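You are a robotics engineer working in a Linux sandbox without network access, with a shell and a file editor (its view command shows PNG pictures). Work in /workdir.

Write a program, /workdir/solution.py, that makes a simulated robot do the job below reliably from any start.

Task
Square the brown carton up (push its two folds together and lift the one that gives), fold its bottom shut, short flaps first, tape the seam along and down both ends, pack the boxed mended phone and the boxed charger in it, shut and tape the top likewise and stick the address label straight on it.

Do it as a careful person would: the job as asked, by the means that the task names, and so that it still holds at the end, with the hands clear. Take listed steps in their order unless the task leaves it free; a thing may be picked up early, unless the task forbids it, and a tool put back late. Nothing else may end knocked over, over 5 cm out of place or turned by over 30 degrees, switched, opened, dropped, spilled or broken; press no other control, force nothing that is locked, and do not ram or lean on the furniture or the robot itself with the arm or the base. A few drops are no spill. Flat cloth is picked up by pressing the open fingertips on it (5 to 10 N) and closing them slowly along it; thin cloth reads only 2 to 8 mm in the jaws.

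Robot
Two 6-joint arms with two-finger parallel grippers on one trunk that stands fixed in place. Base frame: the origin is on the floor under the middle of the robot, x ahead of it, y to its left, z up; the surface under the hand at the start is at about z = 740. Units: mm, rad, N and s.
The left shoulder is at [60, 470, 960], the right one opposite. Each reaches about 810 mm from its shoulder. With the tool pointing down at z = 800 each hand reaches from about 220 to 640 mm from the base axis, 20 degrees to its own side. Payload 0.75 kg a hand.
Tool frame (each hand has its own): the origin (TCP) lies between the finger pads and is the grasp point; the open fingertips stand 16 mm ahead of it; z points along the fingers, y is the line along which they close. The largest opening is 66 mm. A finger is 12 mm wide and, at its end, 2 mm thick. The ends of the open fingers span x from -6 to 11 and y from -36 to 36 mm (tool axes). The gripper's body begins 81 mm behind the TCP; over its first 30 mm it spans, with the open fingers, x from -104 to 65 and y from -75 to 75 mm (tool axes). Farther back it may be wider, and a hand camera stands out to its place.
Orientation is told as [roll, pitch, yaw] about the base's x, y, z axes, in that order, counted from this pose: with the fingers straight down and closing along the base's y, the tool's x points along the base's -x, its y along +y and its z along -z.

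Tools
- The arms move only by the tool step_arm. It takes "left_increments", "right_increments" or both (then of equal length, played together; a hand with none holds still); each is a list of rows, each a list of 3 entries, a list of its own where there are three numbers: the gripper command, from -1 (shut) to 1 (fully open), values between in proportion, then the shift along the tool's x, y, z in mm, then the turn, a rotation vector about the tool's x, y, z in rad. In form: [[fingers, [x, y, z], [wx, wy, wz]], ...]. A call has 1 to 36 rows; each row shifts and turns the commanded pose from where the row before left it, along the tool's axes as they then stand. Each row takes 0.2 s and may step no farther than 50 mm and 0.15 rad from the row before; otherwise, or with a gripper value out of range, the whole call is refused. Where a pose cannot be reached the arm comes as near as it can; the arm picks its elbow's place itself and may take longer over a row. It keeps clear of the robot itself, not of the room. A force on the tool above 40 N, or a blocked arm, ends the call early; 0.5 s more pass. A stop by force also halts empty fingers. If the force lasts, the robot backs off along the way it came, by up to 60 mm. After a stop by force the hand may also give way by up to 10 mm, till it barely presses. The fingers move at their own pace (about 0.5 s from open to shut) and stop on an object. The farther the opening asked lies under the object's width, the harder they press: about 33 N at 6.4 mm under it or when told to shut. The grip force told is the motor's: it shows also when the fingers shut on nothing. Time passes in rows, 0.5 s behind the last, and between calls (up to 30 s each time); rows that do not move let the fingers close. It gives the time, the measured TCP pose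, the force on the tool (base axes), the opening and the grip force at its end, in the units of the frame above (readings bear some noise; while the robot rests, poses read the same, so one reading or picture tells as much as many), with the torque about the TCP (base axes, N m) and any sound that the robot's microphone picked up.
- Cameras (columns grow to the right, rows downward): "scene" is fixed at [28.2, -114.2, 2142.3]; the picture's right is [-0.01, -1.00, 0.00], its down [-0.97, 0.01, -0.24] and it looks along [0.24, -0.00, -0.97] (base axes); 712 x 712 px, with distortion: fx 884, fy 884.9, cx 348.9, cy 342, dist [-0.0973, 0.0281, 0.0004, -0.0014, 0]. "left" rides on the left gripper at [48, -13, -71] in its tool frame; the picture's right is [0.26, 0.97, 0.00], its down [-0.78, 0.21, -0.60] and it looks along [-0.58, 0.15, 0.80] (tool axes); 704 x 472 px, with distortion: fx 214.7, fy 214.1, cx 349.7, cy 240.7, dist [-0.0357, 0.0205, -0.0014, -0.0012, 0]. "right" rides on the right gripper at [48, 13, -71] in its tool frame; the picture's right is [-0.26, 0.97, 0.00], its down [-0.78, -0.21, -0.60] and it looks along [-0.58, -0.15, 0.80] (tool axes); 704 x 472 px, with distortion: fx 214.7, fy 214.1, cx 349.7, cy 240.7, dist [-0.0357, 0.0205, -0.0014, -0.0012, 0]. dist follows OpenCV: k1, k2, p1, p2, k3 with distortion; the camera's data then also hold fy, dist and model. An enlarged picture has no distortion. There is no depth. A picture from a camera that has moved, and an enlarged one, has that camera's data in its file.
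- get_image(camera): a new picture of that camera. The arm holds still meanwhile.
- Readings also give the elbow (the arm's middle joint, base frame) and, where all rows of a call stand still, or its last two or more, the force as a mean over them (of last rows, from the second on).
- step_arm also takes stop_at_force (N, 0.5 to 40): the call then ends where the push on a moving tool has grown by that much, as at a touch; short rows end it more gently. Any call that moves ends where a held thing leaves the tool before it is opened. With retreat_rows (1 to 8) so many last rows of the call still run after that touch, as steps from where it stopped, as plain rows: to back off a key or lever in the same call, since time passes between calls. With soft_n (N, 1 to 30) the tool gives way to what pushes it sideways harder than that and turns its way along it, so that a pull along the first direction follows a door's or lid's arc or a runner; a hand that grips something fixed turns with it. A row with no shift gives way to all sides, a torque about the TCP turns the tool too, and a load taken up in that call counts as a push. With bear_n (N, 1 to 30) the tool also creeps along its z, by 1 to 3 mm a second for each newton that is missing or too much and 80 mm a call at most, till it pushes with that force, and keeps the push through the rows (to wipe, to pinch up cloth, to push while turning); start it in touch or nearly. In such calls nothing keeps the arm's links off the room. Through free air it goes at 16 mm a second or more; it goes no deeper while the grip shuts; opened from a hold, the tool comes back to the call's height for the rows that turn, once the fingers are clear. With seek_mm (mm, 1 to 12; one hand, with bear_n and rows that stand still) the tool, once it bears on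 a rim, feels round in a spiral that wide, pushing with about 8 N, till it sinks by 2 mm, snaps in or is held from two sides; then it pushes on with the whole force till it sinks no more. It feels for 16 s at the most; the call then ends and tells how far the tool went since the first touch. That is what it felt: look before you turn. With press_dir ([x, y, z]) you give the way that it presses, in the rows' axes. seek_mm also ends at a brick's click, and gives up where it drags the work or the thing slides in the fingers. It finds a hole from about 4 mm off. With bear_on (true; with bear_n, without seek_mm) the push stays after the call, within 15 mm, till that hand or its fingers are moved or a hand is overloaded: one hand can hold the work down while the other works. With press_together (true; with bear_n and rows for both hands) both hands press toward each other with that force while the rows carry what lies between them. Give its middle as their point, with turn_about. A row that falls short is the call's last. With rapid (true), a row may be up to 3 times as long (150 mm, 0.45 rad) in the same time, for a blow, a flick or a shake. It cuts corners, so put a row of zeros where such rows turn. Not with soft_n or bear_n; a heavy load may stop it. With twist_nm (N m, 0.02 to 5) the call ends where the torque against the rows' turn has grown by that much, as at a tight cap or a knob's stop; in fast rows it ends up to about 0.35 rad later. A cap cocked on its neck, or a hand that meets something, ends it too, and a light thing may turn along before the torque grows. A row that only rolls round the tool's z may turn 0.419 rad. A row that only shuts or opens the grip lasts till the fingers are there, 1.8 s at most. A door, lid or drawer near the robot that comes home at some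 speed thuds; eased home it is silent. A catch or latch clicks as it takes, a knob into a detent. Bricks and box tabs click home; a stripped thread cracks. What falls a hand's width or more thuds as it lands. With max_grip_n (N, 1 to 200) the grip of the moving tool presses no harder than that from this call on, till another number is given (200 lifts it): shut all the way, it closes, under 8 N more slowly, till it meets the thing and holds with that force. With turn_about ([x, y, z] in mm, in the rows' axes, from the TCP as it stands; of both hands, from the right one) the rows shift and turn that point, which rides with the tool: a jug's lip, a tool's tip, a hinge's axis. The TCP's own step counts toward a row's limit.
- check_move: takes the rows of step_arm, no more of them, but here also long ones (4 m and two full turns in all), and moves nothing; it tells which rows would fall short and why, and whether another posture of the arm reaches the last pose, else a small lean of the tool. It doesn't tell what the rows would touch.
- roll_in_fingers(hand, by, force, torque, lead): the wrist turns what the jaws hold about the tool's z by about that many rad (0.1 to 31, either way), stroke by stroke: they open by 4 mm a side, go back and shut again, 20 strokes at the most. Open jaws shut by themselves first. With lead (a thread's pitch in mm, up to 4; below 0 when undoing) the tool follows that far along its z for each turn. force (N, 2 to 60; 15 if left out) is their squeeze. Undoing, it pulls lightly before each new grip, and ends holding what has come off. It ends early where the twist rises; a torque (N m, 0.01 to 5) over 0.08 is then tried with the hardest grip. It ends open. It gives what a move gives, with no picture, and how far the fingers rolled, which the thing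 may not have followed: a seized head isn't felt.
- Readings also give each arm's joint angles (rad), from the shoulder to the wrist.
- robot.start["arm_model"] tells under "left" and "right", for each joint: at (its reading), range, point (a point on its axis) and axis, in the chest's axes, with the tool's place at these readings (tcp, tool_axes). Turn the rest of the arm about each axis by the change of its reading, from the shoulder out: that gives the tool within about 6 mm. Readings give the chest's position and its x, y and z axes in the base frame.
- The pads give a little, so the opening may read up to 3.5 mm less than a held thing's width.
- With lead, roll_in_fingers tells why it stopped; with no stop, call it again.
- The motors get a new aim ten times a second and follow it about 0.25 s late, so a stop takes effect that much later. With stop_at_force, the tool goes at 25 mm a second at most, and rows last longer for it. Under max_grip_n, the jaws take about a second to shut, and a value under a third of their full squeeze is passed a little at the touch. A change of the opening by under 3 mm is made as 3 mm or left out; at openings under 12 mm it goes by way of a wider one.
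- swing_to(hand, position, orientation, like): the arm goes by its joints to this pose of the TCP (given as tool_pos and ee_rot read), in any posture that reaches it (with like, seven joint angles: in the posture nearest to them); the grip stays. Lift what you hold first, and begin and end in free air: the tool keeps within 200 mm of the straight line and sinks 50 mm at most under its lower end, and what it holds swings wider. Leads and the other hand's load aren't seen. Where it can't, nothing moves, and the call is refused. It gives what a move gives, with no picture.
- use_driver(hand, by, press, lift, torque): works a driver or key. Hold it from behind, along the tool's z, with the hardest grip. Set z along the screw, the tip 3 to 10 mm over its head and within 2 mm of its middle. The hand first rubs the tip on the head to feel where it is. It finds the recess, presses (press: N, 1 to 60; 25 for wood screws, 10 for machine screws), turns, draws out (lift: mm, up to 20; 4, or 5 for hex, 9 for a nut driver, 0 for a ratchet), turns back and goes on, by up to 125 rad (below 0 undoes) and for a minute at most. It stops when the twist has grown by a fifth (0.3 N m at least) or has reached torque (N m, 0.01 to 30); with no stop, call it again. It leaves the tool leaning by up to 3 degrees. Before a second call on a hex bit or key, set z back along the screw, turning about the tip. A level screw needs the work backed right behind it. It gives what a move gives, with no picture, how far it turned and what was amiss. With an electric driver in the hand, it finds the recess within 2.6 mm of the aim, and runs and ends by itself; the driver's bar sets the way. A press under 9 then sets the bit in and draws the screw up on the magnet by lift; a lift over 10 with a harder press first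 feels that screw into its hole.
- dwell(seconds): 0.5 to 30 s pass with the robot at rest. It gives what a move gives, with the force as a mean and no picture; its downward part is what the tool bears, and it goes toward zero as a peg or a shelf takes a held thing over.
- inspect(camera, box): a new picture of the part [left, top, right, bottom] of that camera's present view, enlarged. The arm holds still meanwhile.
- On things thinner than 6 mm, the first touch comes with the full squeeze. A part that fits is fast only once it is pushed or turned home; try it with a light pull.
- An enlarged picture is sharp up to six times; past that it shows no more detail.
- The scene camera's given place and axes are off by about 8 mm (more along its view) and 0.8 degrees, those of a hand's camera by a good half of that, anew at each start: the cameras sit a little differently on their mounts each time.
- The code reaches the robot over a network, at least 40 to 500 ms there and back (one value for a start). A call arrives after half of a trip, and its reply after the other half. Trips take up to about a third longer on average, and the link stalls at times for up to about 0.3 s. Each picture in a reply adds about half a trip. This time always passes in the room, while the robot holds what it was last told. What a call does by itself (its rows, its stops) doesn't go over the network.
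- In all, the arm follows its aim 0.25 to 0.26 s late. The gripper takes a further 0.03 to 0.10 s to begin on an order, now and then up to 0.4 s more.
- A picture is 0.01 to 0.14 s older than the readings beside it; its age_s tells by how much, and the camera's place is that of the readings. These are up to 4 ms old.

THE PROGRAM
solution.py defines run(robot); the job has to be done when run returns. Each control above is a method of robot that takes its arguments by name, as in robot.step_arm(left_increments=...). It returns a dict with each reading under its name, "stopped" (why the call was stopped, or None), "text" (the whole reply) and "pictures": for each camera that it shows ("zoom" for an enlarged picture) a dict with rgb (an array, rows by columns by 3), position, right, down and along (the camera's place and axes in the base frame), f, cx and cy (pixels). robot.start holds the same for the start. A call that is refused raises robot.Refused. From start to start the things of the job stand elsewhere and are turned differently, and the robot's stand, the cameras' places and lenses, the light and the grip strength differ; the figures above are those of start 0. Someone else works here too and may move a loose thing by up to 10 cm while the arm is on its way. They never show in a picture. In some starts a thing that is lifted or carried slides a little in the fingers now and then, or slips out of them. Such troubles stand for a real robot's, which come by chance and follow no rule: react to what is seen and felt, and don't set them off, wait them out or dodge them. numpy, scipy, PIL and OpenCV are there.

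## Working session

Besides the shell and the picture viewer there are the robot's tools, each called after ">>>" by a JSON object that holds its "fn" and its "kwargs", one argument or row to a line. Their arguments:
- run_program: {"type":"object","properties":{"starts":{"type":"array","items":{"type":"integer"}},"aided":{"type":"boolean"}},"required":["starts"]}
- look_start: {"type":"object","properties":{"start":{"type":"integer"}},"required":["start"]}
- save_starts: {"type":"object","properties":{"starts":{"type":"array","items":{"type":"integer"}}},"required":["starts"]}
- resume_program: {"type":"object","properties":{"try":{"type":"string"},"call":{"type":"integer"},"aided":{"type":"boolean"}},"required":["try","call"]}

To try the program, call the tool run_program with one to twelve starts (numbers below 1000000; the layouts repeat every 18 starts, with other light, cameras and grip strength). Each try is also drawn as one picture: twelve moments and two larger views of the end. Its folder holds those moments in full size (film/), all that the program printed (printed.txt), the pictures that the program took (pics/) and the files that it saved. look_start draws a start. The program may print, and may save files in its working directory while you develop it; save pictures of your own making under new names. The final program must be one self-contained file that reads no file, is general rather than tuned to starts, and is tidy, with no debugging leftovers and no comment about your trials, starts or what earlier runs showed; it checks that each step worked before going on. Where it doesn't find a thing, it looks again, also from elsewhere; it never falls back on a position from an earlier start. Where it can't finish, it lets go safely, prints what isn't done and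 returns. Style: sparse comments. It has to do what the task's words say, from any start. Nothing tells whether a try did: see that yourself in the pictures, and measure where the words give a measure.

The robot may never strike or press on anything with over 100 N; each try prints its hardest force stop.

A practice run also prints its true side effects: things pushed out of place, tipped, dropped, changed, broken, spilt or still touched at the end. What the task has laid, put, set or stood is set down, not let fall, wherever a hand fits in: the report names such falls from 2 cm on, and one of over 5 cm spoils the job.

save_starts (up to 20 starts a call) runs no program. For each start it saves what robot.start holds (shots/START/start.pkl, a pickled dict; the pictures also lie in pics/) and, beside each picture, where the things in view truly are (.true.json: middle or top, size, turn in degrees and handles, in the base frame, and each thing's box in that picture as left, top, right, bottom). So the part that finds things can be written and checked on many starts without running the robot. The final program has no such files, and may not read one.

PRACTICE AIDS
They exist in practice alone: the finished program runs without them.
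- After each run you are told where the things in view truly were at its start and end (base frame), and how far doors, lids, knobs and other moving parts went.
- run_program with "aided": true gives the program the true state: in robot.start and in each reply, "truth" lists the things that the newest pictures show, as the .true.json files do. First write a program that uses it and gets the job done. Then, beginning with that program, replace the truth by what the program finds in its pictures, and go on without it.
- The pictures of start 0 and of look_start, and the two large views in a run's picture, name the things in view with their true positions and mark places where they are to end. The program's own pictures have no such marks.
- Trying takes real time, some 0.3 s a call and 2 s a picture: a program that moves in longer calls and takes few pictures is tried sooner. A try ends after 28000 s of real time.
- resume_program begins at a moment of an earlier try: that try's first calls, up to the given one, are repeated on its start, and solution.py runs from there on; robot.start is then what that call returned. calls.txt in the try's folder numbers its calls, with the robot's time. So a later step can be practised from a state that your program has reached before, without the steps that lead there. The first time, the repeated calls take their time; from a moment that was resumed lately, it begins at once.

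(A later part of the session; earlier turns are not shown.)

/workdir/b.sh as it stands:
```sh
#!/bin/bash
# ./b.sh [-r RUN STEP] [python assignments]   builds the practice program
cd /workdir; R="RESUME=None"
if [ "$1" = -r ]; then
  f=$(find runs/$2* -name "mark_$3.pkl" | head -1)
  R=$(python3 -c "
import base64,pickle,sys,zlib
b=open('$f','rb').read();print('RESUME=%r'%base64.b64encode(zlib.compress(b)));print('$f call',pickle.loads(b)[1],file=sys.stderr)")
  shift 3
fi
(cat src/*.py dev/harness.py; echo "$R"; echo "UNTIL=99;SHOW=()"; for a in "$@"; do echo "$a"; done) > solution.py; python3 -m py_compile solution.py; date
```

```bash
cd /workdir && cat src/e_fit.py src/f_sight.py
```

```text
# ----------------------------------------------- fitting shapes to pictures

CORNERS = np.array(list(product((-1, 1), repeat=3)))
EDGES = np.array([(i, j) for i in range(8) for j in range(i) if i ^ j in (1, 2, 4)])

FAINT = 0.012

Shape = namedtuple('Shape', 'boxes lines', defaults=(np.zeros((0, 2, 3)),))
Fit = namedtuple('Fit', 'x score count')


def segments(shape):
    return np.vstack([shape.lines] + [(box.centre + CORNERS * box.half @ box.R.T)[EDGES] for box in shape.boxes])


def polyline(points):
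    return np.stack([points[:-1], points[1:]], 1)


def arc(centre, R, radius, count, first=0, last=360):
    return polyline(centre + np.array([heading(a) for a in np.linspace(first, last, count + 1)]) * radius @ R.T)


def hidden(points, eye, boxes, balls=()):
    """Which points lie behind boxes or balls."""
    out = np.zeros(points.shape[:-1], bool)
    for box in boxes:
        t = np.array([side * (box.half - 0.4) - (points - box.centre) @ box.R for side in (-1, 1)]) / ((eye - points) @ box.R + 1e-9)
        out |= np.maximum(t.min(0).max(-1), 0) < np.minimum(t.max(0).min(-1), 1)
    rays, far = unit(points - eye), norm(points - eye)
    for *centre, radius in balls:
        along = rays @ (centre - eye)
        out |= norm(centre - eye) ** 2 - along ** 2 + (along - np.clip(along, 0, far)) ** 2 < radius ** 2
    return out


def tones(rgb):
    """Brightness and two colour differences, all independent of the light's strength."""
    r, g, b = np.moveaxis(np.log(cv2.GaussianBlur(rgb.astype(np.float32), (0, 0), 0.7) + 15), -1, 0)
    return np.dstack([(r + g + b) / 3, 2 * (r - g), 1.2 * (g - b)])


def sample(image, pixels):
    flat = pixels.reshape(-1, 2).astype(np.float32)
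    padded = np.vstack([flat, np.zeros((-len(flat) % 1000, 2), np.float32)]).reshape(-1, 1000, 2)
    values = cv2.remap(image, padded, None, cv2.INTER_LINEAR).reshape(padded.shape[0] * 1000, -1)
    return values[:len(flat)].reshape(pixels.shape[:-1] + (-1,))


class Edges:
    """The edges in a view, but for those behind the given boxes and balls."""

    def __init__(self, view, boxes=(), balls=()):
        self.view, self.image = view, tones(view.rgb)
        self.boxes, self.balls = list(boxes), [ball for ball in balls if norm(ball[:3] - view.c) > ball[3] + 5]

    def sees(self, points, boxes=()):
        return self.view.inside(self.view.project(points), 4) & ~hidden(points, self.view.c, self.boxes + list(boxes), self.balls)

    def at(self, points):
        return sample(self.image, self.view.project(points))

    def pieces(self, shape, length):
        """The shape's edges in short pieces: the segment and the stretch of it for each one that is in view."""
        lines = segments(shape)
        counts = np.round(norm(lines[:, 1] - lines[:, 0]) / length + 0.1).astype(int)
        index = np.repeat(np.arange(len(lines)), counts)
        t = (np.concatenate([np.arange(n) for n in counts])[:, None] + np.linspace(0.1, 0.9, 9)) / counts[index, None]
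        points = on_lines(lines, index, t[:, ::4])
        pixels = self.view.project(points)
        seen = self.sees(points, shape.boxes).all(1) & (norm(pixels[:, 2] - pixels[:, 0]) > 4)
        if len(shape.boxes) > 1:
            seen &= (gaps_to(shape.boxes, np.c_[points[:, 1], np.zeros(len(t))][:, None]) < 0.5).sum(1) < 2
        return index[seen], t[seen]

    def peaks(self, pixels, normals, reach):
        """Offsets and strengths of the edges that run along each piece."""
        offsets = np.arange(-16, 17)
        profile = sample(self.image, pixels[:, :, None] + normals[:, None, None] * offsets[:, None]).mean(1)
        slope = norm(profile[:, 2:] - profile[:, :-2]) / 2
        before, here, after = slope[:, :-2], slope[:, 1:-1], slope[:, 2:]
        faint = FAINT ** 2 + (3 * np.percentile(slope, 30, axis=1, keepdims=True)) ** 2
        strength = (here > before) * (here >= after) * (abs(offsets[2:-2]) <= reach) * here ** 2 / (here ** 2 + faint)
        places = offsets[2:-2] + np.clip((after - before) / (4 * here - 2 * after - 2 * before + 1e-9), -0.5, 0.5)
        best = np.argsort(-strength, 1)[:, :8]
        return np.take_along_axis(places, best, 1), np.take_along_axis(strength, best, 1)

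    def linearised(self, shapes, reach, length):
        """Per piece: how it shifts from the first shape to the others, and the edges near it."""
        index, t = self.pieces(shapes[0], length)
        if not len(index):
            return None
        pixels = self.view.project(on_lines(segments(shapes[0]), index, t))
        normals = unit(pixels[:, -1] - pixels[:, 0]) @ [[0, 1], [-1, 0]]
        shifts = [((self.view.project(on_lines(segments(shape), index, t[:, 4:5]))[:, 0] - pixels[:, 4]) * normals).sum(1)
                  for shape in shapes[1:]]
        return np.array(shifts).reshape(-1, len(index)).T, *self.peaks(pixels, normals, reach)

    def directions(self, centre):
        """Each pixel's nearby edges as a vector of twice their angle; none where a level is hidden."""
        scale, level = self.view.f[0] / norm(self.view.c - centre), grid(centre, 450, 6)
        dy, dx = np.gradient(cv2.GaussianBlur(self.image, (0, 0), 1), axis=(0, 1))
        energy = cv2.GaussianBlur((dx * dx + dy * dy).sum(-1), (0, 0), 3) + (FAINT / 2) ** 2
        for pixel in self.view.project(level[hidden(level, self.view.c, self.boxes, self.balls)]).astype(int):
            cv2.circle(energy, pixel.tolist(), int(16 * scale + 1), 1e9, -1)
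        return cv2.GaussianBlur(np.dstack([(dx * dx - dy * dy).sum(-1), 2 * (dx * dy).sum(-1)]) / energy[..., None], (0, 0), 2.5 * scale)


def on_lines(lines, index, t):
    return lines[index, None, 0] + (lines[index, None, 1] - lines[index, None, 0]) * t[..., None]


def refine(pictures, shape, x, spread, rounds=((14, 2.5), (8, 1.5), (5, 0.9)), length=12, guess=None):
    """The parameters near x at which the shape's edges best lie on those of the pictures."""
    random, spread = np.random.default_rng(0), vec(*spread)
    x, guess = vec(*x), vec(*x if guess is None else guess)
    for reach, width in rounds:
        shapes = [shape(*x + dx) for dx in np.vstack([0 * x, np.diag(spread * 0.05)])]
        parts = [part for picture in pictures for part in [picture.linearised(shapes, reach, length)] if part]
        if not parts:
            return Fit(x, 0, 0)
        J, places, strengths = map(np.vstack, zip(*parts))
        grid = np.arange(-4 * reach - 4, 4 * reach + 5) / 4
        table = (strengths[..., None] * np.exp(-0.5 * ((grid - places[..., None]) / width) ** 2)).max(1)
        table[:, [0, -1]] = 0

        def support(steps):
            columns = np.clip(np.rint((steps @ J.T / 0.05 - grid[0]) * 4).astype(int), 0, len(grid) - 1)
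            return table[np.arange(len(J)), columns].sum(-1)

        step, scatter = 0 * x, np.eye(len(x)) * min(1, reach / 10) ** 2
        for _ in range(9):
            steps = np.vstack([step, random.multivariate_normal(step, scatter, 500)])
            gain = support(steps) - 0.5 * ((steps + (x - guess) / spread) ** 2).sum(1)
            best = steps[np.argsort(-gain)[:40]]
            step, scatter = best[0], np.cov(best.T) * 1.2 + np.eye(len(x)) * 1e-5
        x = x + step * spread
    return Fit(x, support(step) / (len(J) + 6), len(J))


def grid(centre, reach, step=5, axes=np.eye(3)):
    """Level points around a centre, as far as reach along the first two axes."""
    i, j = np.meshgrid(*[np.arange(-(k // step), k // step + 1) * step for k in np.broadcast_to(reach, 2)], indexing='ij')
    return centre + i[..., None] * axes[:, 0] + j[..., None] * axes[:, 1]


def search(picture, shape, places, azimuths, count=4):
    """The likeliest x, y and azimuth for a shape that keeps its form."""
    view, centre = picture.view, np.median(places, 0)
    field = picture.directions(centre)
    found = []
    for az in azimuths:
        placed = shape(*centre[:2], az)
        index, t = picture.pieces(placed, 12)
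        if len(index) > 10:
            ends = on_lines(segments(placed), index, t[:, 3:6:2])[::len(index) // 100 + 1]
            dx, dy = unit(np.diff(view.project(ends), axis=1)[:, 0]).T
            along = sample(field, view.project(ends.mean(1) + (places - centre)[:, None])) * np.c_[dy * dy - dx * dx, -2 * dx * dy]
            scores = along.sum(2).mean(1)
            found += [(scores[k], *places[k, :2], az) for k in np.argsort(-scores)[:25]]
    out = []
    for _, *x in sorted(found, reverse=True):
        if len(out) < count and all(norm((vec(*x) - other) * (1, 1, 1.5)) > 18 for other in out):
            out.append(x)
    return out


# ------------------------------------------------------------------- sight

def carton_boxes(middle, u, v, angle, upper, lower):
    """Walls and flaps as slabs; the flaps' angles go -u, +u, -v, +v."""
    up, boxes = np.cross(u, v), []
    w = u * cos_sin(angle)[0] + v * cos_sin(angle)[1]
    side = np.cross(w, up)
    walls = [(u * HALF_LONG * s, side * s, w, HALF_WIDE, CARD) for s in (-1, 1)] + [(w * HALF_WIDE * s, v * s, u, HALF_LONG, 0) for s in (-1, 1)]
    for (offset, out, along, half, drop), *angles in zip(walls, upper, lower):
        centre = middle + offset + out * CARD / 2
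        boxes.append(Box(centre, np.array([along, out, up]).T, vec(half + 1.5, CARD / 2, HALF_HIGH - drop)))
        for end, (c, s) in zip((up, -up), map(cos_sin, angles)):
            d = end * c - out * s
            boxes.append(Box(centre + end * (HALF_HIGH - drop) + d * 38, np.array([along, out * c + end * s, d]).T,
                             vec(half - 3, CARD / 2, 38)))
    return boxes


def lying_shape(carton):
    c, s = np.multiply(cos_sin(carton.angle), HALF_WIDE)
    return Shape(carton_boxes(carton.at(c, 0, CARD + s), carton.u, Z, carton.angle, [0] * 4, [0] * 4))


def standing_shape(carton):
    tape = [Box(carton.at(0, 0, 3.2), turn(Z, carton.az), vec(HALF_LONG, 24, 0.6))] * (carton.longs == SHUT)
    return Shape(tape + carton_boxes(carton.at(0, 0, -HALF_HIGH), carton.u, carton.v, 90 - carton.skew,
                                     carton.shorts + carton.longs, [90 * (carton.level == RIM_UPRIGHT)] * 4))


def rims(gun, *arcs):
    return np.vstack([arc(gun.p + gun.R @ (centre + Z * z), gun.R, *rest) for centre, z, *rest in arcs])


def gun_shape(gun):
    return Shape([Box(gun.p + gun.R @ vec(65.7, 0.5, 0), gun.R, vec(64.5, 10.8, 16.5))],
                 rims(gun, (ROLL, 25, 54.5, 24), (ROLL, 25, 38.4, 18), (ROLL, 25, 36.8, 18), (ROLL, 28, 14.5, 8), (ROLLER, 27, 12.5, 7)))


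def held_gun_shape(gun):
    """What the camera of the hand that holds it makes out."""
    gun = gun._replace(p=gun.p + gun.R @ SEEN_AHEAD)
    return Shape([], np.vstack([rectangle(gun.p + gun.R @ vec(64, 0, 13.4), *(gun.R[:, :2] * (64, 11)).T),
                                rims(gun, (ROLL, 24, 54.7, 12, 175, 365), (ROLL, 24, 37.8, 10, 175, 365),
                                     (ROLL, 28.6, 14.4, 5, 175, 365), (ROLLER, 25.6, 12.3, 4, -100, 100))]))


def rectangle(centre, along, aside):
    return polyline(centre + vec((1, 1), (1, -1), (-1, -1), (-1, 1), (1, 1)) @ [along, aside])


def label_lines(label):
    return rectangle(label.p, *(label.R[:, :2] * LABEL / 2).T)


def hanging_label_shape(arm, skew, along, aside, twist, droop, roll):
    up = arm.R[:, 1] * np.sign(arm.R[2, 1])
    d = turn(up, twist - skew) @ arm.R[:, 2]
    side = turn(d, roll) @ np.cross(up, d)
    spine = [arm.p + arm.R[:, 2] * TIP + d * (along - 15) + side * aside]
    for bend in (0, 0.45, 0.75, 0.92, 1):
        spine.append(spine[-1] + turn(side, droop * bend) @ d * LABEL[0] / 5)
    left, right = (spine + side * LABEL[1] * k for k in (0.5, -0.5))
    return Shape([], polyline(np.vstack([left, right[::-1], left[:1]])))


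def feeder_shape(label):
    return Shape([], np.vstack([label_lines(label), rectangle(label.p + label.R @ vec(30, 0, -2), *(label.R[:, :2] * (54.5, 59.3)).T)[[0, 1, 3]]]))


def leaflet_shape(leaflet):
    return Shape([], rectangle(leaflet.p + leaflet.R[:, 2] * 152.5, leaflet.R[:, 1] * 211, leaflet.R[:, 2] * 152.5))


# x holds a thing's x, y and azimuth and what else gives its shape; make turns these into the thing.
Model = namedtuple('Model', 'name make shape x spread level')


def carton_model(carton):
    if isinstance(carton, Lying):
        return Model('carton', Lying, lying_shape, carton, (6, 6, 2, 4), carton.hull().centre[2])

    def make(x, y, az, skew, *flaps):
        return Standing(x, y, az, carton.level, flaps[:2] or SHUT, flaps[2:] or SHUT, skew)
    loose = (carton.shorts + carton.longs) * (carton.longs != SHUT)
    return Model('carton', make, standing_shape, (*carton[:3], carton.skew, *loose), [6, 6, 2, 2] + [6] * len(loose), carton.level)


def item_model(name, half, place):
    def make(x, y, az):
        return Box(vec(x, y, TABLE + half[2]), turn(Z, az), half)
    return Model(name, make, lambda box: Shape([box]), place, (5, 5, 3), TABLE + 2 * half[2])


def gun_model(place):
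    def make(x, y, az):
        return Frame(vec(x, y, TABLE + 29) - turn(Z, az) @ ROLL, turn(Z, az))
    return Model('gun', make, gun_shape, place, (5, 5, 2), TABLE + 54)


def label_model(place, height, shape):
    return Model('label', lambda x, y, az: Frame(vec(x, y, height), turn(Z, az)), shape, place, (5, 5, 2), height)


def feeder_model(place):
    return label_model(place, TABLE + LABEL_HEIGHT, feeder_shape)


def leaflet_model(place):
    def make(x, y, az):
        return Frame(vec(x, y, TABLE), turn(Z, az) @ turn(Y, 29))
    return Model('leaflet', make, leaflet_shape, place, (6, 6, 2), TABLE + 60)


def placing(p, R):
    return (*p[:2], azimuth(R[:, 0]))


def fitted(model, pictures, x=None, **options):
    return refine(pictures, lambda *x: model.shape(model.make(*x)), model.x if x is None else x, model.spread, **options)


# A thing's tones less the table's, weighted like this, exceed 1.
COLOURS = {'phone': vec(0, -1.5, -1.5), 'charger': vec(0, -3, 3), 'gun': vec(0, 2, -2)}
OWN_BOXES = {'gun': ('gun', 'roll'), 'label': ('feeder',)}
SURE, LIKELY = 0.55, 0.36
SEEN_AHEAD = vec(5.5, 0, 0)


class Sight:
    """Finds things in pictures, and sees how the work has come out."""

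    def __init__(self, rig):
        self.rig, self.eyes = rig, Eyes(rig)
        self.table, self.found, self.doubted = {}, {}, {}
        self.last = self.near = None

    def edges(self, view, *names):
        """A view's edges, with the arms and all but the named things in the way."""
        skip = [box for name in names for box in OWN_BOXES.get(name, [name])]
        return Edges(view, [box for name, box in dict(self.rig.boxes, carton=self.rig.hull).items() if name not in skip],
                     np.vstack([arm.balls(arm.q) for arm in self.rig.arm.values()]))

    def close_up(self, model, x, whole=None):
        points = segments(model.shape(model.make(*x))).reshape(-1, 3)
        self.near = self.edges(self.eyes.zoom((points.min(0) + points.max(0)) / 2, 250, whole), model.name)
        return self.near

    def glance(self, camera, *names):
        picture = self.edges(self.eyes.picture(camera), *names)
        points = grid(vec(410, -130, TABLE), (110, 280), 10)
        if picture.sees(points).sum() > 100 or camera not in self.table:
            self.table[camera] = np.median(picture.at(points[picture.sees(points)]), 0)
        return picture

    def glances(self, model):
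        """The scene camera's view, and then a hand's from above one place after another."""
        yield self.glance('scene', model.name)
        for x, y in [model.x[:2]] + [(400, y) for y in (250, 20, -230, -480)]:
            side, point = SIDES[int(y < 0)], vec(np.clip(x, 300, 600), y, TABLE)
            out = heading(azimuth(point - SHOULDER[side]))
            along = lean(out, np.interp(norm(point - SHOULDER[side]), (450, 750), (5, 35)))
            with suppress(Failed):
                self.rig.park(SIDES[side == 'left'])
                self.rig.enter(side, [Pose(point - along * 270, hand(along, across(out), out), 1.0)])
                yield self.glance(side, model.name)

    def colour(self, name, picture, points):
        """How strongly the thing's colour shows around each point of a grid."""
        return cv2.blur((picture.at(points) - self.table[picture.view.camera]) @ COLOURS[name] * picture.sees(points), (5, 5))

    def patches(self, model, picture, reach):
        """Sets of places within reach where the thing may be: where its colour is, if it has one."""
        points = grid(vec(*model.x[:2], model.level), reach)
        if model.name not in COLOURS:
            return [points.reshape(-1, 3)]
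        colour = self.colour(model.name, picture, points)
        mask = cv2.dilate((colour > max(1, 0.65 * colour.max())).astype(np.uint8), np.ones((7, 7)))
        _, labels, stats, _ = cv2.connectedComponentsWithStats(mask)
        return [points[labels == k] for k in 1 + np.argsort(-stats[1:, 4])[:6]]

    def find(self, models, reach, turns):
        """The thing as one of its models has it: where it is expected, or else wherever it is seen."""
        fit = fitted(models[0], [self.close_up(models[0], models[0].x)])
        if fit.score > SURE:
            return self.keep(models[0], fit)
        for picture in self.glances(models[0]):
            found = []
            for model in models:
                def shape(*x):
                    return model.shape(model.make(*x, *model.x[3:]))
                starts = [x for places in self.patches(model, picture, reach) for x in search(picture, shape, places, model.x[2] + turns)]
                found += [(fitted(model, [picture], (*x, *model.x[3:])), model) for x in [model.x[:3]] + starts]
            found = sorted(found, key=lambda k: -k[0].score)[:3]
            near = self.close_up(found[0][1], found[0][0].x, picture.view)
            fit, model = max([(fitted(model, [near], fit.x), model) for fit, model in found], key=lambda k: k[0].score)
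            if fit.score > LIKELY:
                return self.keep(model, fit)
        raise Failed(f'the {model.name} was not found')

    def keep(self, model, fit):
        self.found[model.name] = model._replace(x=fit.x), fit.score
        return model.make(*fit.x)

    def survey(self):
        rig = self.rig
        self.eyes.calibrate()
        self.glance('scene')
        leaflet = self.find([leaflet_model((650, -200, 0))], (180, 220), np.arange(-12, 13, 2))
        rig.boxes['leaflet'] = Box(leaflet.p + leaflet.R @ vec(22, 0, 153), leaflet.R, vec(24, 212, 154))
        label = self.label(Frame(vec(550, 150, TABLE), np.eye(3)))
        rig.boxes['feeder'] = feeder_box(label)
        fixed = dict(rig.boxes)
        items = {name: self.item(name, Box(vec(400, 150, TABLE), np.eye(3), size / 2)) for name, size in ITEMS.items()}
        gun = self.gun(Frame(vec(250, -500, TABLE), np.eye(3)))
        rig.boxes.update(items, **gun_boxes(gun))
        flat = self.last = self.find([carton_model(Lying(400, -100, -90, 2))], (190, 220), np.arange(-39, 40, 3))
        rig.park()
        return Layout(flat, items, gun, label, fixed, *self.bare_table(items))

    def bare_table(self, items):
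        """The table's front edge, and the points where it is not seen to be bare."""
        picture, points = self.glance('scene'), grid(vec(400, 100, TABLE), (300, 500))
        tone = picture.at(points) - self.table['scene']
        taken = ~picture.sees(points) | (tone[..., 0] < -0.25) & (tone[..., 1] + tone[..., 2] < -0.25) | (tone[..., 0] < -0.8)
        taken &= ~hidden(points, picture.view.c, [box._replace(half=box.half + 5) for box in items.values()])
        taken = cv2.morphologyEx(taken.astype(np.uint8), cv2.MORPH_OPEN, np.ones((3, 3))) > 0
        clutter = points[::3, ::3][taken[::3, ::3]]
        return np.median(points[taken.argmin(0), 0, 0]), np.c_[clutter, np.zeros(len(clutter))]

    def carton(self, guess):
        """The carton, which is near the guess unless a step has left it as it was before."""
        lying = isinstance(self.last, Lying)
        states = [guess, self.last] + ([self.last._replace(angle=30)] if lying else [])
        carton = self.find([carton_model(state) for state in dict.fromkeys(states)], 130, np.arange(-88, 92, 4))
        model = carton_model(carton)
        best = fitted(model, [self.near])
        hinges = [(0, 45, 93)] * 2 + [(-20, 0, 25, 53)] * 2
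        for k, angles in [(3, range(2, 115, 16))] if isinstance(carton, Lying) else zip(range(4, len(best.x)), hinges):
            for angle in angles:
                if abs(best.x[k] - angle) > 15:
                    other = fitted(model, [self.near], np.r_[best.x[:k], angle, best.x[k + 1:]], rounds=((8, 1.5), (5, 0.9)))
                    best = other if other.score > best.score + 0.03 else best
        self.last = self.keep(model, best)
        return self.last

    def item(self, name, guess):
        length, width, height = ITEMS[name] / 2
        halves = sorted([vec(length, width, height), vec(length, height, width)], key=lambda half: norm(half - guess.half))
        return self.find([item_model(name, half, placing(*guess[:2])) for half in halves], (350, 600), np.arange(0, 180, 6))

    def gun(self, guess):
        return self.find([gun_model(placing(guess.p + guess.R @ ROLL, guess.R))], (350, 450), np.arange(0, 360, 3))

    def label(self, guess):
        return self.find([feeder_model(placing(*guess))], (200, 300), np.arange(-50, 51, 5))

    def confirm(self, name, *sides):
        """Fails if the thing is no longer seen where it was found, unless that doubt has just proved idle."""
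        model, score = self.found[name]
        if norm(self.doubted.pop(name, np.inf) - model.x[:2]) < 5:
            return
        for camera in ('scene',) + sides:
            fit = fitted(model, [self.close_up(model, model.x) if camera == 'scene' else self.edges(self.eyes.picture(camera), name)])
            if fit.score > min(0.5, 0.8 * score) and norm(fit.x[:2] - model.x[:2]) < 7:
                return
        self.doubted[name] = model.x[:2]
        raise Failed(f'the {name} may have been moved')

    def in_hand(self, side, held, shape, spread):
        """A held thing's frame in the tool's axes, as that hand's camera sees it."""
        arm, view = self.rig.arm[side], self.eyes.picture(side)
        coarse, fine = Edges(view.reduced(4)), Edges(view.reduced(2))

        def make(*x):
            R = from_rotvec(np.radians(x[3:]))
            return Frame(R @ held.p + x[:3], R @ held.R)

        def seen(*x):
            p, R = make(*x)
            return shape(Frame(arm.p + arm.R @ p, arm.R @ R))

        best = Fit(np.zeros(6), 0.2, 0)
        for dx, dz, pitch in product((0, -12, 12), (0, 12), (0, -10, 10)):
            start = vec(dx, 0, dz, 0, pitch, 0)
            x = refine([coarse], seen, start, spread, rounds=((10, 1.5), (5, 0.8)), length=10).x
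            fit = refine([fine], seen, x, spread, rounds=((6, 1.2), (4, 0.8)), length=7, guess=start)
            best = fit if fit.score > best.score + 0.03 else best
        return make(*best.x * (1, 0, 1, 0, 1, spread[5] > 2))

    def held_item(self, held, half):
        return self.in_hand('left', held, lambda item: Shape([Box(*item, half - 0.5)]), (6, 2, 6, 1, 5, 1))

    def held_gun(self, held):
        return self.in_hand('right', held, held_gun_shape, (6, 2, 6, 1, 4, 5))

    def held_label(self, skew):
        """How far the label has slid along and aside in the left fingers, and has turned there."""
        arm = self.rig.arm['left']
        picture = Edges(self.eyes.zoom(arm.p + arm.R[:, 2] * 50, 170))
        fit = max([refine([picture], lambda *x: hanging_label_shape(arm, skew, *x), (along, aside, twist, 23, -1), (5, 5, 4, 4, 1.5))
                   for along, aside, twist in product((2, 12), (0, -10, 10), (-1, -11, 9))], key=lambda fit: fit.score)
        return fit.x[:3] if fit.score > 0.45 else None

    def inside(self, name, carton):
        picture = Edges(self.near.view, standing_shape(carton).boxes)
        points = grid(vec(carton.x, carton.y, FLOOR + ITEMS[name][2]), (105, 70), 5, turn(Z, carton.az))
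        tone = picture.at(points[picture.sees(points)])
        return ((tone - np.median(tone, 0)) @ COLOURS[name] > 0.7).sum() * 25 > 0.3 * ITEMS[name][:2].prod()

    def taped(self, carton):
        """Whether the seam differs in tone from the card beside it all along."""
        tone = self.near.at(grid(carton.at(0, 0, CARD), (100, 45), 5, turn(Z, carton.az)))[::4]
        return norm(np.median(tone[:, 6:13], 1) - np.median(tone[:, [0, 1, 2, -3, -2, -1]], 1)).min() > 0.06

    def label_at(self, centre, az):
        """The azimuth of a label that lies near there, if one does."""
        model = label_model((*centre[:2], az), centre[2], lambda label: Shape([], label_lines(label)))
        picture = self.close_up(model, model.x)
        starts = search(picture, lambda *x: model.shape(model.make(*x)), grid(centre, 30, 3).reshape(-1, 3), az + np.arange(-21, 22, 3))
        fit = max([fitted(model, [picture], x) for x in [model.x] + starts], key=lambda fit: fit.score)
        return fit.x[2] if fit.score > 0.5 else None
```

```bash
cd /workdir && cat src/*.py > solution.py && python3 -m py_compile solution.py
```

```text
(no output)
```

>>> {"fn": "run_program", "kwargs": {
  "starts": [9]
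}}

```text
start 9: the program ran to its end; ended at 1258 s after 630 calls; force stops 0; side effects: none; picture: runs/083_start9/film.png
truly, at the start (base frame, mm): brown carton middle [378.0, -125.0, 742.0], turned -92.0 degrees; boxed mended phone middle [313.0, 136.0, 765.0], turned 102.0 degrees; brown carton inside top [333.0, -123.0, 818.0], turned -92.0 degrees; boxed charger middle [458.0, 108.0, 755.0], turned -138.0 degrees; address label middle [608.0, 111.0, 815.0], turned -68.0 degrees; brown carton back top flap middle [461.0, -278.0, 751.0], turned to 0.0 degrees (shut 90.0, open 0.0); brown carton back wall middle [372.0, -275.0, 751.0], turned to 178.0 degrees (shut 90.0, open 0.0); brown carton front top flap middle [466.0, -128.0, 742.0], turned to 0.0 degrees (shut 90.0, open 0.0); brown carton back bottom flap middle [283.0, -271.0, 751.0], turned to 0.0 degrees (shut 90.0, open 0.0); brown carton left top flap middle [464.0, -93.0, 748.0], turned to 0.0 degrees (shut 90.0, open 0.0); brown carton left wall middle [379.0, -90.0, 748.0], turned to 2.0 degrees (shut 90.0, open 0.0); brown carton front bottom flap middle [289.0, -122.0, 742.0], turned to 0.0 degrees (shut 90.0, open 0.0); brown carton left bottom flap middle [294.0, -87.0, 748.0], turned to 0.0 degrees (shut 90.0, open 0.0); red tape gun middle [444.0, -471.0, 769.0], turned 10.0 degrees; leaflet middle [745.0, -247.0, 873.0], turned -92.0 degrees; label feeder middle [632.0, 121.0, 777.0], turned -68.0 degrees
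truly, at the end (base frame, mm): brown carton middle [397.0, -234.0, 792.0], turned -177.0 degrees; boxed mended phone middle [406.0, -155.0, 770.0], turned 93.0 degrees; boxed charger middle [350.0, -158.0, 762.0], turned 93.0 degrees; address label middle [388.0, -132.0, 845.0], turned -88.0 degrees; orange press pad middle [365.0, -654.0, 767.0], turned -90.0 degrees; press pad rest middle [365.0, -654.0, 752.0], turned -90.0 degrees; bare display middle [358.0, -758.0, 766.0], turned -90.0 degrees; cracked black glass middle [374.0, -758.0, 768.0], turned -90.0 degrees; red dust blower middle [500.0, 605.0, 800.0], turned -90.0 degrees
truly, parts that move: brown carton back top flap turns from 90 (shut) to 0 (open) degrees: 0 at the start, -38.2 to 90.4 on the way, 90.4 at the end; brown carton back wall turns from 90 (shut) to 0 (open) degrees: 178 at the start, 47.2 to 178 on the way, 92.5 at the end; brown carton front top flap turns from 90 (shut) to 0 (open) degrees: 0 at the start, -41.5 to 90.4 on the way, 90.2 at the end; brown carton back bottom flap turns from 90 (shut) to 0 (open) degrees: 0 at the start, 0 to 90.4 on the way, 90 at the end; brown carton left top flap turns from 90 (shut) to 0 (open) degrees: 0 at the start, 0 to 153.5 on the way, 93 at the end; brown carton left wall turns from 90 (shut) to 0 (open) degrees: 2 at the start, 2 to 132.8 on the way, 87.5 at the end; brown carton front bottom flap turns from 90 (shut) to 0 (open) degrees: 0 at the start, -1.6 to 90.4 on the way, 90 at the end; brown carton left bottom flap turns from 90 (shut) to 0 (open) degrees: 0 at the start, 0 to 155.4 on the way, 89.7 at the end
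The carton is packed, taped and labelled.
```

```bash
cd /workdir; ./b.sh
```

```text
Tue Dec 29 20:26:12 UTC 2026
```

>>> {"fn": "run_program", "kwargs": {
  "starts": [14,15,16,12,2,4],
  "aided": true
}}

```text
start 14: the program ran to its end; ended at 1533 s after 667 calls; force stops 0; side effects: none; picture: runs/084_start14/film.png
truly, at the start (base frame, mm): brown carton middle [313.0, -58.0, 742.0], turned -101.0 degrees; boxed mended phone middle [271.0, 124.0, 765.0], turned 18.0 degrees; brown carton inside top [269.0, -50.0, 818.0], turned -101.0 degrees; boxed charger middle [282.0, 233.0, 755.0], turned -43.0 degrees; address label middle [486.0, 167.0, 815.0], turned -122.0 degrees; brown carton left wall middle [320.0, -24.0, 748.0], turned to 2.0 degrees (shut 90.0, open 0.0); brown carton left top flap middle [403.0, -40.0, 748.0], turned to 0.0 degrees (shut 90.0, open 0.0); brown carton front top flap middle [400.0, -76.0, 742.0], turned to 0.0 degrees (shut 90.0, open 0.0); brown carton left bottom flap middle [236.0, -7.0, 748.0], turned to 0.0 degrees (shut 90.0, open 0.0); brown carton front bottom flap middle [226.0, -41.0, 742.0], turned to 0.0 degrees (shut 90.0, open 0.0); brown carton back wall middle [284.0, -205.0, 751.0], turned to 178.0 degrees (shut 90.0, open 0.0); brown carton back top flap middle [371.0, -223.0, 751.0], turned to 0.0 degrees (shut 90.0, open 0.0); label feeder middle [508.0, 153.0, 777.0], turned -122.0 degrees; brown carton back bottom flap middle [197.0, -188.0, 751.0], turned to 0.0 degrees (shut 90.0, open 0.0); grey caddy middle [341.0, 490.0, 764.0], turned -90.0 degrees; leaflet middle [662.0, -229.0, 873.0], turned -94.0 degrees
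truly, at the end (base frame, mm): brown carton middle [389.0, -231.0, 792.0], turned -177.0 degrees; boxed mended phone middle [397.0, -151.0, 770.0], turned -86.0 degrees; boxed charger middle [341.0, -157.0, 762.0], turned -86.0 degrees; address label middle [380.0, -132.0, 847.0], turned -86.0 degrees; orange press pad middle [265.0, -604.0, 767.0], turned -90.0 degrees; press pad rest middle [265.0, -604.0, 752.0], turned -90.0 degrees; cracked black glass middle [274.0, -708.0, 768.0], turned -90.0 degrees; bare display middle [258.0, -708.0, 766.0], turned -90.0 degrees; red dust blower middle [400.0, 655.0, 800.0], turned -90.0 degrees; grey caddy middle [341.0, 490.0, 764.0], turned -90.0 degrees; display rest middle [258.0, -754.0, 752.0], turned -90.0 degrees; red tape gun middle [341.0, -419.0, 769.0], turned 10.0 degrees; orange press pad middle [440.0, -604.0, 767.0], turned -90.0 degrees; cracked gold glass middle [274.0, -800.0, 768.0], turned -90.0 degrees; bare display middle [258.0, -800.0, 766.0], turned -90.0 degrees; blue spray bottle middle [480.0, 650.0, 799.0], turned -90.0 degrees
truly, parts that move: brown carton left wall turns from 90 (shut) to 0 (open) degrees: 2 at the start, 2 to 135 on the way, 87.5 at the end; brown carton left top flap turns from 90 (shut) to 0 (open) degrees: 0 at the start, 0 to 153.9 on the way, 93 at the end; brown carton front top flap turns from 90 (shut) to 0 (open) degrees: 0 at the start, -43.4 to 90.4 on the way, 90.2 at the end; brown carton left bottom flap turns from 90 (shut) to 0 (open) degrees: 0 at the start, 0 to 155.4 on the way, 89.7 at the end; brown carton front bottom flap turns from 90 (shut) to 0 (open) degrees: 0 at the start, -0.9 to 90.4 on the way, 90 at the end; brown carton back wall turns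 from 90 (shut) to 0 (open) degrees: 178 at the start, 45 to 178 on the way, 92.5 at the end; brown carton back top flap turns from 90 (shut) to 0 (open) degrees: 0 at the start, -40.3 to 90.4 on the way, 90.4 at the end; brown carton back bottom flap turns from 90 (shut) to 0 (open) degrees: 0 at the start, -0.3 to 90.4 on the way, 90 at the end
label [-1 23 4] skew 1.0 6
calls 667 cpu 78

start 15: the program ran to its end; ended at 1329 s after 639 calls; force stops 0; side effects: none; picture: runs/084_start15/film.png
truly, at the start (base frame, mm): brown carton middle [512.0, -139.0, 742.0], turned -91.0 degrees; boxed mended phone middle [450.0, 66.0, 765.0], turned 14.0 degrees; brown carton inside top [468.0, -138.0, 818.0], turned -91.0 degrees; boxed charger middle [419.0, 203.0, 755.0], turned 89.0 degrees; address label middle [587.0, 74.0, 815.0], turned -85.0 degrees; brown carton front bottom flap middle [424.0, -138.0, 742.0], turned to 0.0 degrees (shut 90.0, open 0.0); brown carton left bottom flap middle [428.0, -103.0, 748.0], turned to 0.0 degrees (shut 90.0, open 0.0); brown carton back bottom flap middle [421.0, -288.0, 751.0], turned to 0.0 degrees (shut 90.0, open 0.0); brown carton left wall middle [513.0, -104.0, 748.0], turned to 2.0 degrees (shut 90.0, open 0.0); brown carton back wall middle [510.0, -289.0, 751.0], turned to 178.0 degrees (shut 90.0, open 0.0); brown carton left top flap middle [598.0, -105.0, 748.0], turned to 0.0 degrees (shut 90.0, open 0.0); brown carton front top flap middle [601.0, -140.0, 742.0], turned to 0.0 degrees (shut 90.0, open 0.0); label feeder middle [613.0, 76.0, 777.0], turned -85.0 degrees; brown carton back top flap middle [599.0, -290.0, 751.0], turned to 0.0 degrees (shut 90.0, open 0.0);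 grey caddy middle [491.0, 390.0, 764.0], turned -90.0 degrees; red tape gun middle [494.0, -521.0, 769.0], turned 10.0 degrees
truly, at the end (base frame, mm): brown carton middle [405.0, -232.0, 792.0], turned -178.0 degrees; boxed mended phone middle [417.0, -151.0, 770.0], turned -86.0 degrees; boxed charger middle [357.0, -156.0, 762.0], turned 92.0 degrees; address label middle [399.0, -130.0, 845.0], turned -88.0 degrees; orange press pad middle [415.0, -704.0, 767.0], turned -90.0 degrees
truly, parts that move: brown carton front bottom flap turns from 90 (shut) to 0 (open) degrees: 0 at the start, -0.3 to 90.4 on the way, 90 at the end; brown carton left bottom flap turns from 90 (shut) to 0 (open) degrees: 0 at the start, 0 to 154.6 on the way, 89.7 at the end; brown carton back bottom flap turns from 90 (shut) to 0 (open) degrees: 0 at the start, 0 to 90.4 on the way, 90 at the end; brown carton left wall turns from 90 (shut) to 0 (open) degrees: 2 at the start, 2 to 133.8 on the way, 87.7 at the end; brown carton back wall turns from 90 (shut) to 0 (open) degrees: 178 at the start, 46.2 to 178 on the way, 92.3 at the end; brown carton left top flap turns from 90 (shut) to 0 (open) degrees: 0 at the start, 0 to 153.6 on the way, 92.8 at the end; brown carton front top flap turns from 90 (shut) to 0 (open) degrees: 0 at the start, -43 to 90.4 on the way, 90.2 at the end; brown carton back top flap turns from 90 (shut) to 0 (open) degrees: 0 at the start, -39.1 to 90.3 on the way, 90.3 at the end
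label [1 25 2] skew 0.0 0
calls 639 cpu 72

start 16: the program ran to its end; ended at 1466 s after 688 calls; force stops 0; side effects: none; picture: runs/084_start16/film.png
truly, at the start (base frame, mm): brown carton middle [434.0, -3.0, 742.0], turned -96.0 degrees; boxed mended phone middle [260.0, 162.0, 765.0], turned -105.0 degrees; brown carton inside top [390.0, 2.0, 818.0], turned -96.0 degrees; boxed charger middle [272.0, 303.0, 755.0], turned -68.0 degrees; address label middle [426.0, 206.0, 815.0], turned -78.0 degrees; brown carton back bottom flap middle [330.0, -142.0, 751.0], turned to 0.0 degrees (shut 90.0, open 0.0); brown carton front bottom flap middle [346.0, 7.0, 742.0], turned to 0.0 degrees (shut 90.0, open 0.0); brown carton left bottom flap middle [354.0, 41.0, 748.0], turned to 0.0 degrees (shut 90.0, open 0.0); brown carton back wall middle [418.0, -152.0, 751.0], turned to 178.0 degrees (shut 90.0, open 0.0); brown carton left wall middle [438.0, 32.0, 748.0], turned to 2.0 degrees (shut 90.0, open 0.0); label feeder middle [451.0, 211.0, 777.0], turned -78.0 degrees; brown carton back top flap middle [507.0, -161.0, 751.0], turned to 0.0 degrees (shut 90.0, open 0.0); brown carton front top flap middle [523.0, -12.0, 742.0], turned to 0.0 degrees (shut 90.0, open 0.0); brown carton left top flap middle [523.0, 23.0, 748.0], turned to 0.0 degrees (shut 90.0, open 0.0); grey caddy middle [341.0, 490.0, 764.0], turned -90.0 degrees; leaflet middle [699.0, -163.0, 873.0], turned -92.0 degrees
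truly, at the end (base frame, mm): brown carton middle [399.0, -235.0, 792.0], turned -180.0 degrees; boxed mended phone middle [412.0, -157.0, 770.0], turned 91.0 degrees; boxed charger middle [356.0, -157.0, 762.0], turned 90.0 degrees; address label middle [398.0, -133.0, 845.0], turned -87.0 degrees; orange press pad middle [265.0, -604.0, 767.0], turned -90.0 degrees; press pad rest middle [265.0, -604.0, 752.0], turned -90.0 degrees; cracked black glass middle [274.0, -708.0, 768.0], turned -90.0 degrees; bare display middle [258.0, -708.0, 766.0], turned -90.0 degrees; red dust blower middle [400.0, 655.0, 800.0], turned -90.0 degrees; grey caddy middle [341.0, 490.0, 764.0], turned -90.0 degrees; red tape gun middle [340.0, -419.0, 769.0], turned 10.0 degrees; display rest middle [258.0, -754.0, 752.0], turned -90.0 degrees; orange press pad middle [440.0, -604.0, 767.0], turned -90.0 degrees; cracked gold glass middle [274.0, -800.0, 768.0], turned -90.0 degrees; bare display middle [258.0, -800.0, 766.0], turned -90.0 degrees; blue spray bottle middle [480.0, 650.0, 799.0], turned -90.0 degrees
truly, parts that move: brown carton back bottom flap turns from 90 (shut) to 0 (open) degrees: 0 at the start, 0 to 90.4 on the way, 90 at the end; brown carton front bottom flap turns from 90 (shut) to 0 (open) degrees: 0 at the start, 0 to 90.4 on the way, 90 at the end; brown carton left bottom flap turns from 90 (shut) to 0 (open) degrees: 0 at the start, 0 to 155.6 on the way, 89.7 at the end; brown carton back wall turns from 90 (shut) to 0 (open) degrees: 178 at the start, 46.1 to 178 on the way, 92.5 at the end; brown carton left wall turns from 90 (shut) to 0 (open) degrees: 2 at the start, 2 to 133.9 on the way, 87.5 at the end; brown carton back top flap turns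 from 90 (shut) to 0 (open) degrees: 0 at the start, -39.5 to 90.4 on the way, 90.4 at the end; brown carton front top flap turns from 90 (shut) to 0 (open) degrees: 0 at the start, -43.6 to 90.4 on the way, 90.2 at the end; brown carton left top flap turns from 90 (shut) to 0 (open) degrees: 0 at the start, 0 to 153.7 on the way, 93.2 at the end
label [2 25 2] skew 3.0 0
calls 688 cpu 98

start 12: the program ran to its end; ended at 1297 s after 685 calls; force stops 1, the hardest at 44 N; side effects: none; picture: runs/084_start12/film.png
truly, at the start (base frame, mm): brown carton middle [431.0, -226.0, 742.0], turned -98.0 degrees; boxed mended phone middle [349.0, 75.0, 765.0], turned -94.0 degrees; brown carton inside top [387.0, -220.0, 818.0], turned -98.0 degrees; boxed charger middle [478.0, -39.0, 755.0], turned 4.0 degrees; address label middle [605.0, 39.0, 815.0], turned -121.0 degrees; brown carton back bottom flap middle [323.0, -363.0, 751.0], turned to 0.0 degrees (shut 90.0, open 0.0); brown carton back wall middle [411.0, -374.0, 751.0], turned to 178.0 degrees (shut 90.0, open 0.0); brown carton front bottom flap middle [343.0, -214.0, 742.0], turned to 0.0 degrees (shut 90.0, open 0.0); brown carton left bottom flap middle [351.0, -180.0, 748.0], turned to 0.0 degrees (shut 90.0, open 0.0); brown carton left wall middle [435.0, -191.0, 748.0], turned to 2.0 degrees (shut 90.0, open 0.0); brown carton back top flap middle [499.0, -386.0, 751.0], turned to 0.0 degrees (shut 90.0, open 0.0); label feeder middle [628.0, 25.0, 777.0], turned -121.0 degrees; brown carton front top flap middle [519.0, -238.0, 742.0], turned to 0.0 degrees (shut 90.0, open 0.0); brown carton left top flap middle [520.0, -202.0, 748.0], turned to 0.0 degrees (shut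 90.0, open 0.0); grey caddy middle [441.0, 340.0, 764.0], turned -90.0 degrees; red tape gun middle [444.0, -571.0, 769.0], turned 10.0 degrees
truly, at the end (base frame, mm): brown carton middle [398.0, -233.0, 792.0], turned 178.0 degrees; boxed mended phone middle [398.0, -156.0, 768.0], turned 89.0 degrees; boxed charger middle [348.0, -153.0, 762.0], turned -89.0 degrees; address label middle [397.0, -129.0, 845.0], turned -92.0 degrees; orange press pad middle [365.0, -754.0, 767.0], turned -90.0 degrees; red tape gun middle [444.0, -569.0, 769.0], turned 10.0 degrees; red dust blower middle [500.0, 505.0, 800.0], turned -90.0 degrees
truly, parts that move: brown carton back bottom flap turns from 90 (shut) to 0 (open) degrees: 0 at the start, 0 to 90.4 on the way, 90 at the end; brown carton back wall turns from 90 (shut) to 0 (open) degrees: 178 at the start, 45.9 to 178 on the way, 92.5 at the end; brown carton front bottom flap turns from 90 (shut) to 0 (open) degrees: 0 at the start, -1.5 to 90.4 on the way, 90 at the end; brown carton left bottom flap turns from 90 (shut) to 0 (open) degrees: 0 at the start, 0 to 154.3 on the way, 90.2 at the end; brown carton left wall turns from 90 (shut) to 0 (open) degrees: 2 at the start, 2 to 134.1 on the way, 87.5 at the end; brown carton back top flap turns from 90 (shut) to 0 (open) degrees: 0 at the start, -41.2 to 90.3 on the way, 90.3 at the end; brown carton front top flap turns from 90 (shut) to 0 (open) degrees: 0 at the start, -43.9 to 90.4 on the way, 90.2 at the end; brown carton left top flap turns from 90 (shut) to 0 (open) degrees: 0 at the start, 0 to 153 on the way, 92.6 at the end
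  @76 step 1 Trying again: the charger may have been moved
  @164 step 3 Trying again: the carton may have been moved
  @445 step 12 Trying again: the phone was not gripped
label [-1 27 2] skew 0.0 0
calls 685 cpu 72

start 2: the program ran to its end; ended at 1328 s after 691 calls; force stops 0; side effects: none; picture: runs/084_start2/film.png
truly, at the start (base frame, mm): brown carton middle [418.0, 47.0, 742.0], turned -93.0 degrees; boxed mended phone middle [243.0, 255.0, 765.0], turned -87.0 degrees; brown carton inside top [373.0, 50.0, 818.0], turned -93.0 degrees; boxed charger middle [432.0, 240.0, 755.0], turned -80.0 degrees; address label middle [533.0, 263.0, 815.0], turned -84.0 degrees; brown carton back bottom flap middle [320.0, -97.0, 751.0], turned to 0.0 degrees (shut 90.0, open 0.0); brown carton front bottom flap middle [329.0, 52.0, 742.0], turned to 0.0 degrees (shut 90.0, open 0.0); brown carton left bottom flap middle [335.0, 87.0, 748.0], turned to 0.0 degrees (shut 90.0, open 0.0); brown carton back wall middle [409.0, -103.0, 751.0], turned to 178.0 degrees (shut 90.0, open 0.0); brown carton left wall middle [420.0, 82.0, 748.0], turned to 2.0 degrees (shut 90.0, open 0.0); label feeder middle [559.0, 265.0, 777.0], turned -84.0 degrees; brown carton back top flap middle [497.0, -108.0, 751.0], turned to 0.0 degrees (shut 90.0, open 0.0); grey caddy middle [391.0, 540.0, 764.0], turned -90.0 degrees; brown carton front top flap middle [507.0, 42.0, 742.0], turned to 0.0 degrees (shut 90.0, open 0.0); brown carton left top flap middle [505.0, 77.0, 748.0], turned to 0.0 degrees (shut 90.0, open 0.0)
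truly, at the end (base frame, mm): brown carton middle [398.0, -239.0, 792.0], turned 180.0 degrees; boxed mended phone middle [410.0, -160.0, 770.0], turned -90.0 degrees; boxed charger middle [355.0, -161.0, 762.0], turned 90.0 degrees; address label middle [396.0, -138.0, 845.0], turned -89.0 degrees; orange press pad middle [315.0, -554.0, 767.0], turned -90.0 degrees; bare display middle [308.0, -658.0, 766.0], turned -90.0 degrees; cracked black glass middle [324.0, -658.0, 768.0], turned -90.0 degrees; press pad rest middle [315.0, -554.0, 752.0], turned -90.0 degrees; display rest middle [308.0, -704.0, 752.0], turned -90.0 degrees; bare display middle [308.0, -750.0, 766.0], turned -90.0 degrees; cracked gold glass middle [324.0, -750.0, 768.0], turned -90.0 degrees; grey caddy middle [391.0, 540.0, 764.0], turned -90.0 degrees; red dust blower middle [450.0, 705.0, 800.0], turned -90.0 degrees
truly, parts that move: brown carton back bottom flap turns from 90 (shut) to 0 (open) degrees: 0 at the start, 0 to 90.4 on the way, 90 at the end; brown carton front bottom flap turns from 90 (shut) to 0 (open) degrees: 0 at the start, -1.7 to 90.4 on the way, 90 at the end; brown carton left bottom flap turns from 90 (shut) to 0 (open) degrees: 0 at the start, 0 to 155.1 on the way, 89.7 at the end; brown carton back wall turns from 90 (shut) to 0 (open) degrees: 178 at the start, 45.7 to 178 on the way, 92.3 at the end; brown carton left wall turns from 90 (shut) to 0 (open) degrees: 2 at the start, 2 to 134.3 on the way, 87.7 at the end; brown carton back top flap turns from 90 (shut) to 0 (open) degrees: 0 at the start, -41.1 to 90.4 on the way, 90.4 at the end; brown carton front top flap turns from 90 (shut) to 0 (open) degrees: 0 at the start, -39.1 to 90.4 on the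 way, 90.2 at the end; brown carton left top flap turns from 90 (shut) to 0 (open) degrees: 0 at the start, 0 to 153.5 on the way, 93 at the end
  @445 step 12 Trying again: the phone may have been moved
label [1 24 2] skew 1.0 0
calls 691 cpu 85

start 4: the program ran to its end; ended at 1217 s after 638 calls; force stops 0; side effects: none; picture: runs/084_start4/film.png
truly, at the start (base frame, mm): brown carton middle [503.0, -60.0, 742.0], turned -83.0 degrees; boxed mended phone middle [348.0, 245.0, 765.0], turned 93.0 degrees; brown carton inside top [459.0, -65.0, 818.0], turned -83.0 degrees; boxed charger middle [381.0, 102.0, 755.0], turned 89.0 degrees; address label middle [486.0, 167.0, 815.0], turned -81.0 degrees; brown carton front bottom flap middle [415.0, -71.0, 742.0], turned to 0.0 degrees (shut 90.0, open 0.0); brown carton left bottom flap middle [415.0, -35.0, 748.0], turned to 0.0 degrees (shut 90.0, open 0.0); brown carton back bottom flap middle [433.0, -219.0, 751.0], turned to 0.0 degrees (shut 90.0, open 0.0); label feeder middle [512.0, 171.0, 777.0], turned -81.0 degrees; brown carton left wall middle [499.0, -25.0, 748.0], turned to 2.0 degrees (shut 90.0, open 0.0); brown carton back wall middle [521.0, -209.0, 751.0], turned to 178.0 degrees (shut 90.0, open 0.0); brown carton left top flap middle [583.0, -15.0, 748.0], turned to 0.0 degrees (shut 90.0, open 0.0); brown carton front top flap middle [591.0, -49.0, 742.0], turned to 0.0 degrees (shut 90.0, open 0.0); brown carton back top flap middle [609.0, -198.0, 751.0], turned to 0.0 degrees (shut 90.0, open 0.0); grey caddy middle [441.0, 440.0, 764.0], turned -90.0 degrees; red tape gun middle [444.0, -471.0, 769.0], turned 10.0 degrees
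truly, at the end (base frame, mm): brown carton middle [401.0, -237.0, 792.0], turned -179.0 degrees; boxed mended phone middle [412.0, -158.0, 770.0], turned 92.0 degrees; boxed charger middle [358.0, -161.0, 762.0], turned -89.0 degrees; address label middle [396.0, -135.0, 845.0], turned -90.0 degrees; orange press pad middle [365.0, -654.0, 767.0], turned -90.0 degrees; press pad rest middle [365.0, -654.0, 752.0], turned -90.0 degrees; bare display middle [358.0, -758.0, 766.0], turned -90.0 degrees; cracked black glass middle [374.0, -758.0, 768.0], turned -90.0 degrees
truly, parts that move: brown carton front bottom flap turns from 90 (shut) to 0 (open) degrees: 0 at the start, -0.9 to 90.4 on the way, 90 at the end; brown carton left bottom flap turns from 90 (shut) to 0 (open) degrees: 0 at the start, 0 to 155.1 on the way, 89.7 at the end; brown carton back bottom flap turns from 90 (shut) to 0 (open) degrees: 0 at the start, 0 to 90.4 on the way, 90 at the end; brown carton left wall turns from 90 (shut) to 0 (open) degrees: 2 at the start, 2 to 133.1 on the way, 87.5 at the end; brown carton back wall turns from 90 (shut) to 0 (open) degrees: 178 at the start, 46.9 to 178 on the way, 92.5 at the end; brown carton left top flap turns from 90 (shut) to 0 (open) degrees: 0 at the start, 0 to 153.8 on the way, 93.1 at the end; brown carton front top flap turns from 90 (shut) to 0 (open) degrees: 0 at the start, -43.9 to 90.4 on the way, 90.2 at the end; brown carton back top flap turns from 90 (shut) to 0 (open) degrees: 0 at the start, -42.3 to 90.4 on the way, 90.4 at the end
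label [0 25 2] skew -1.0 0
calls 638 cpu 77
```

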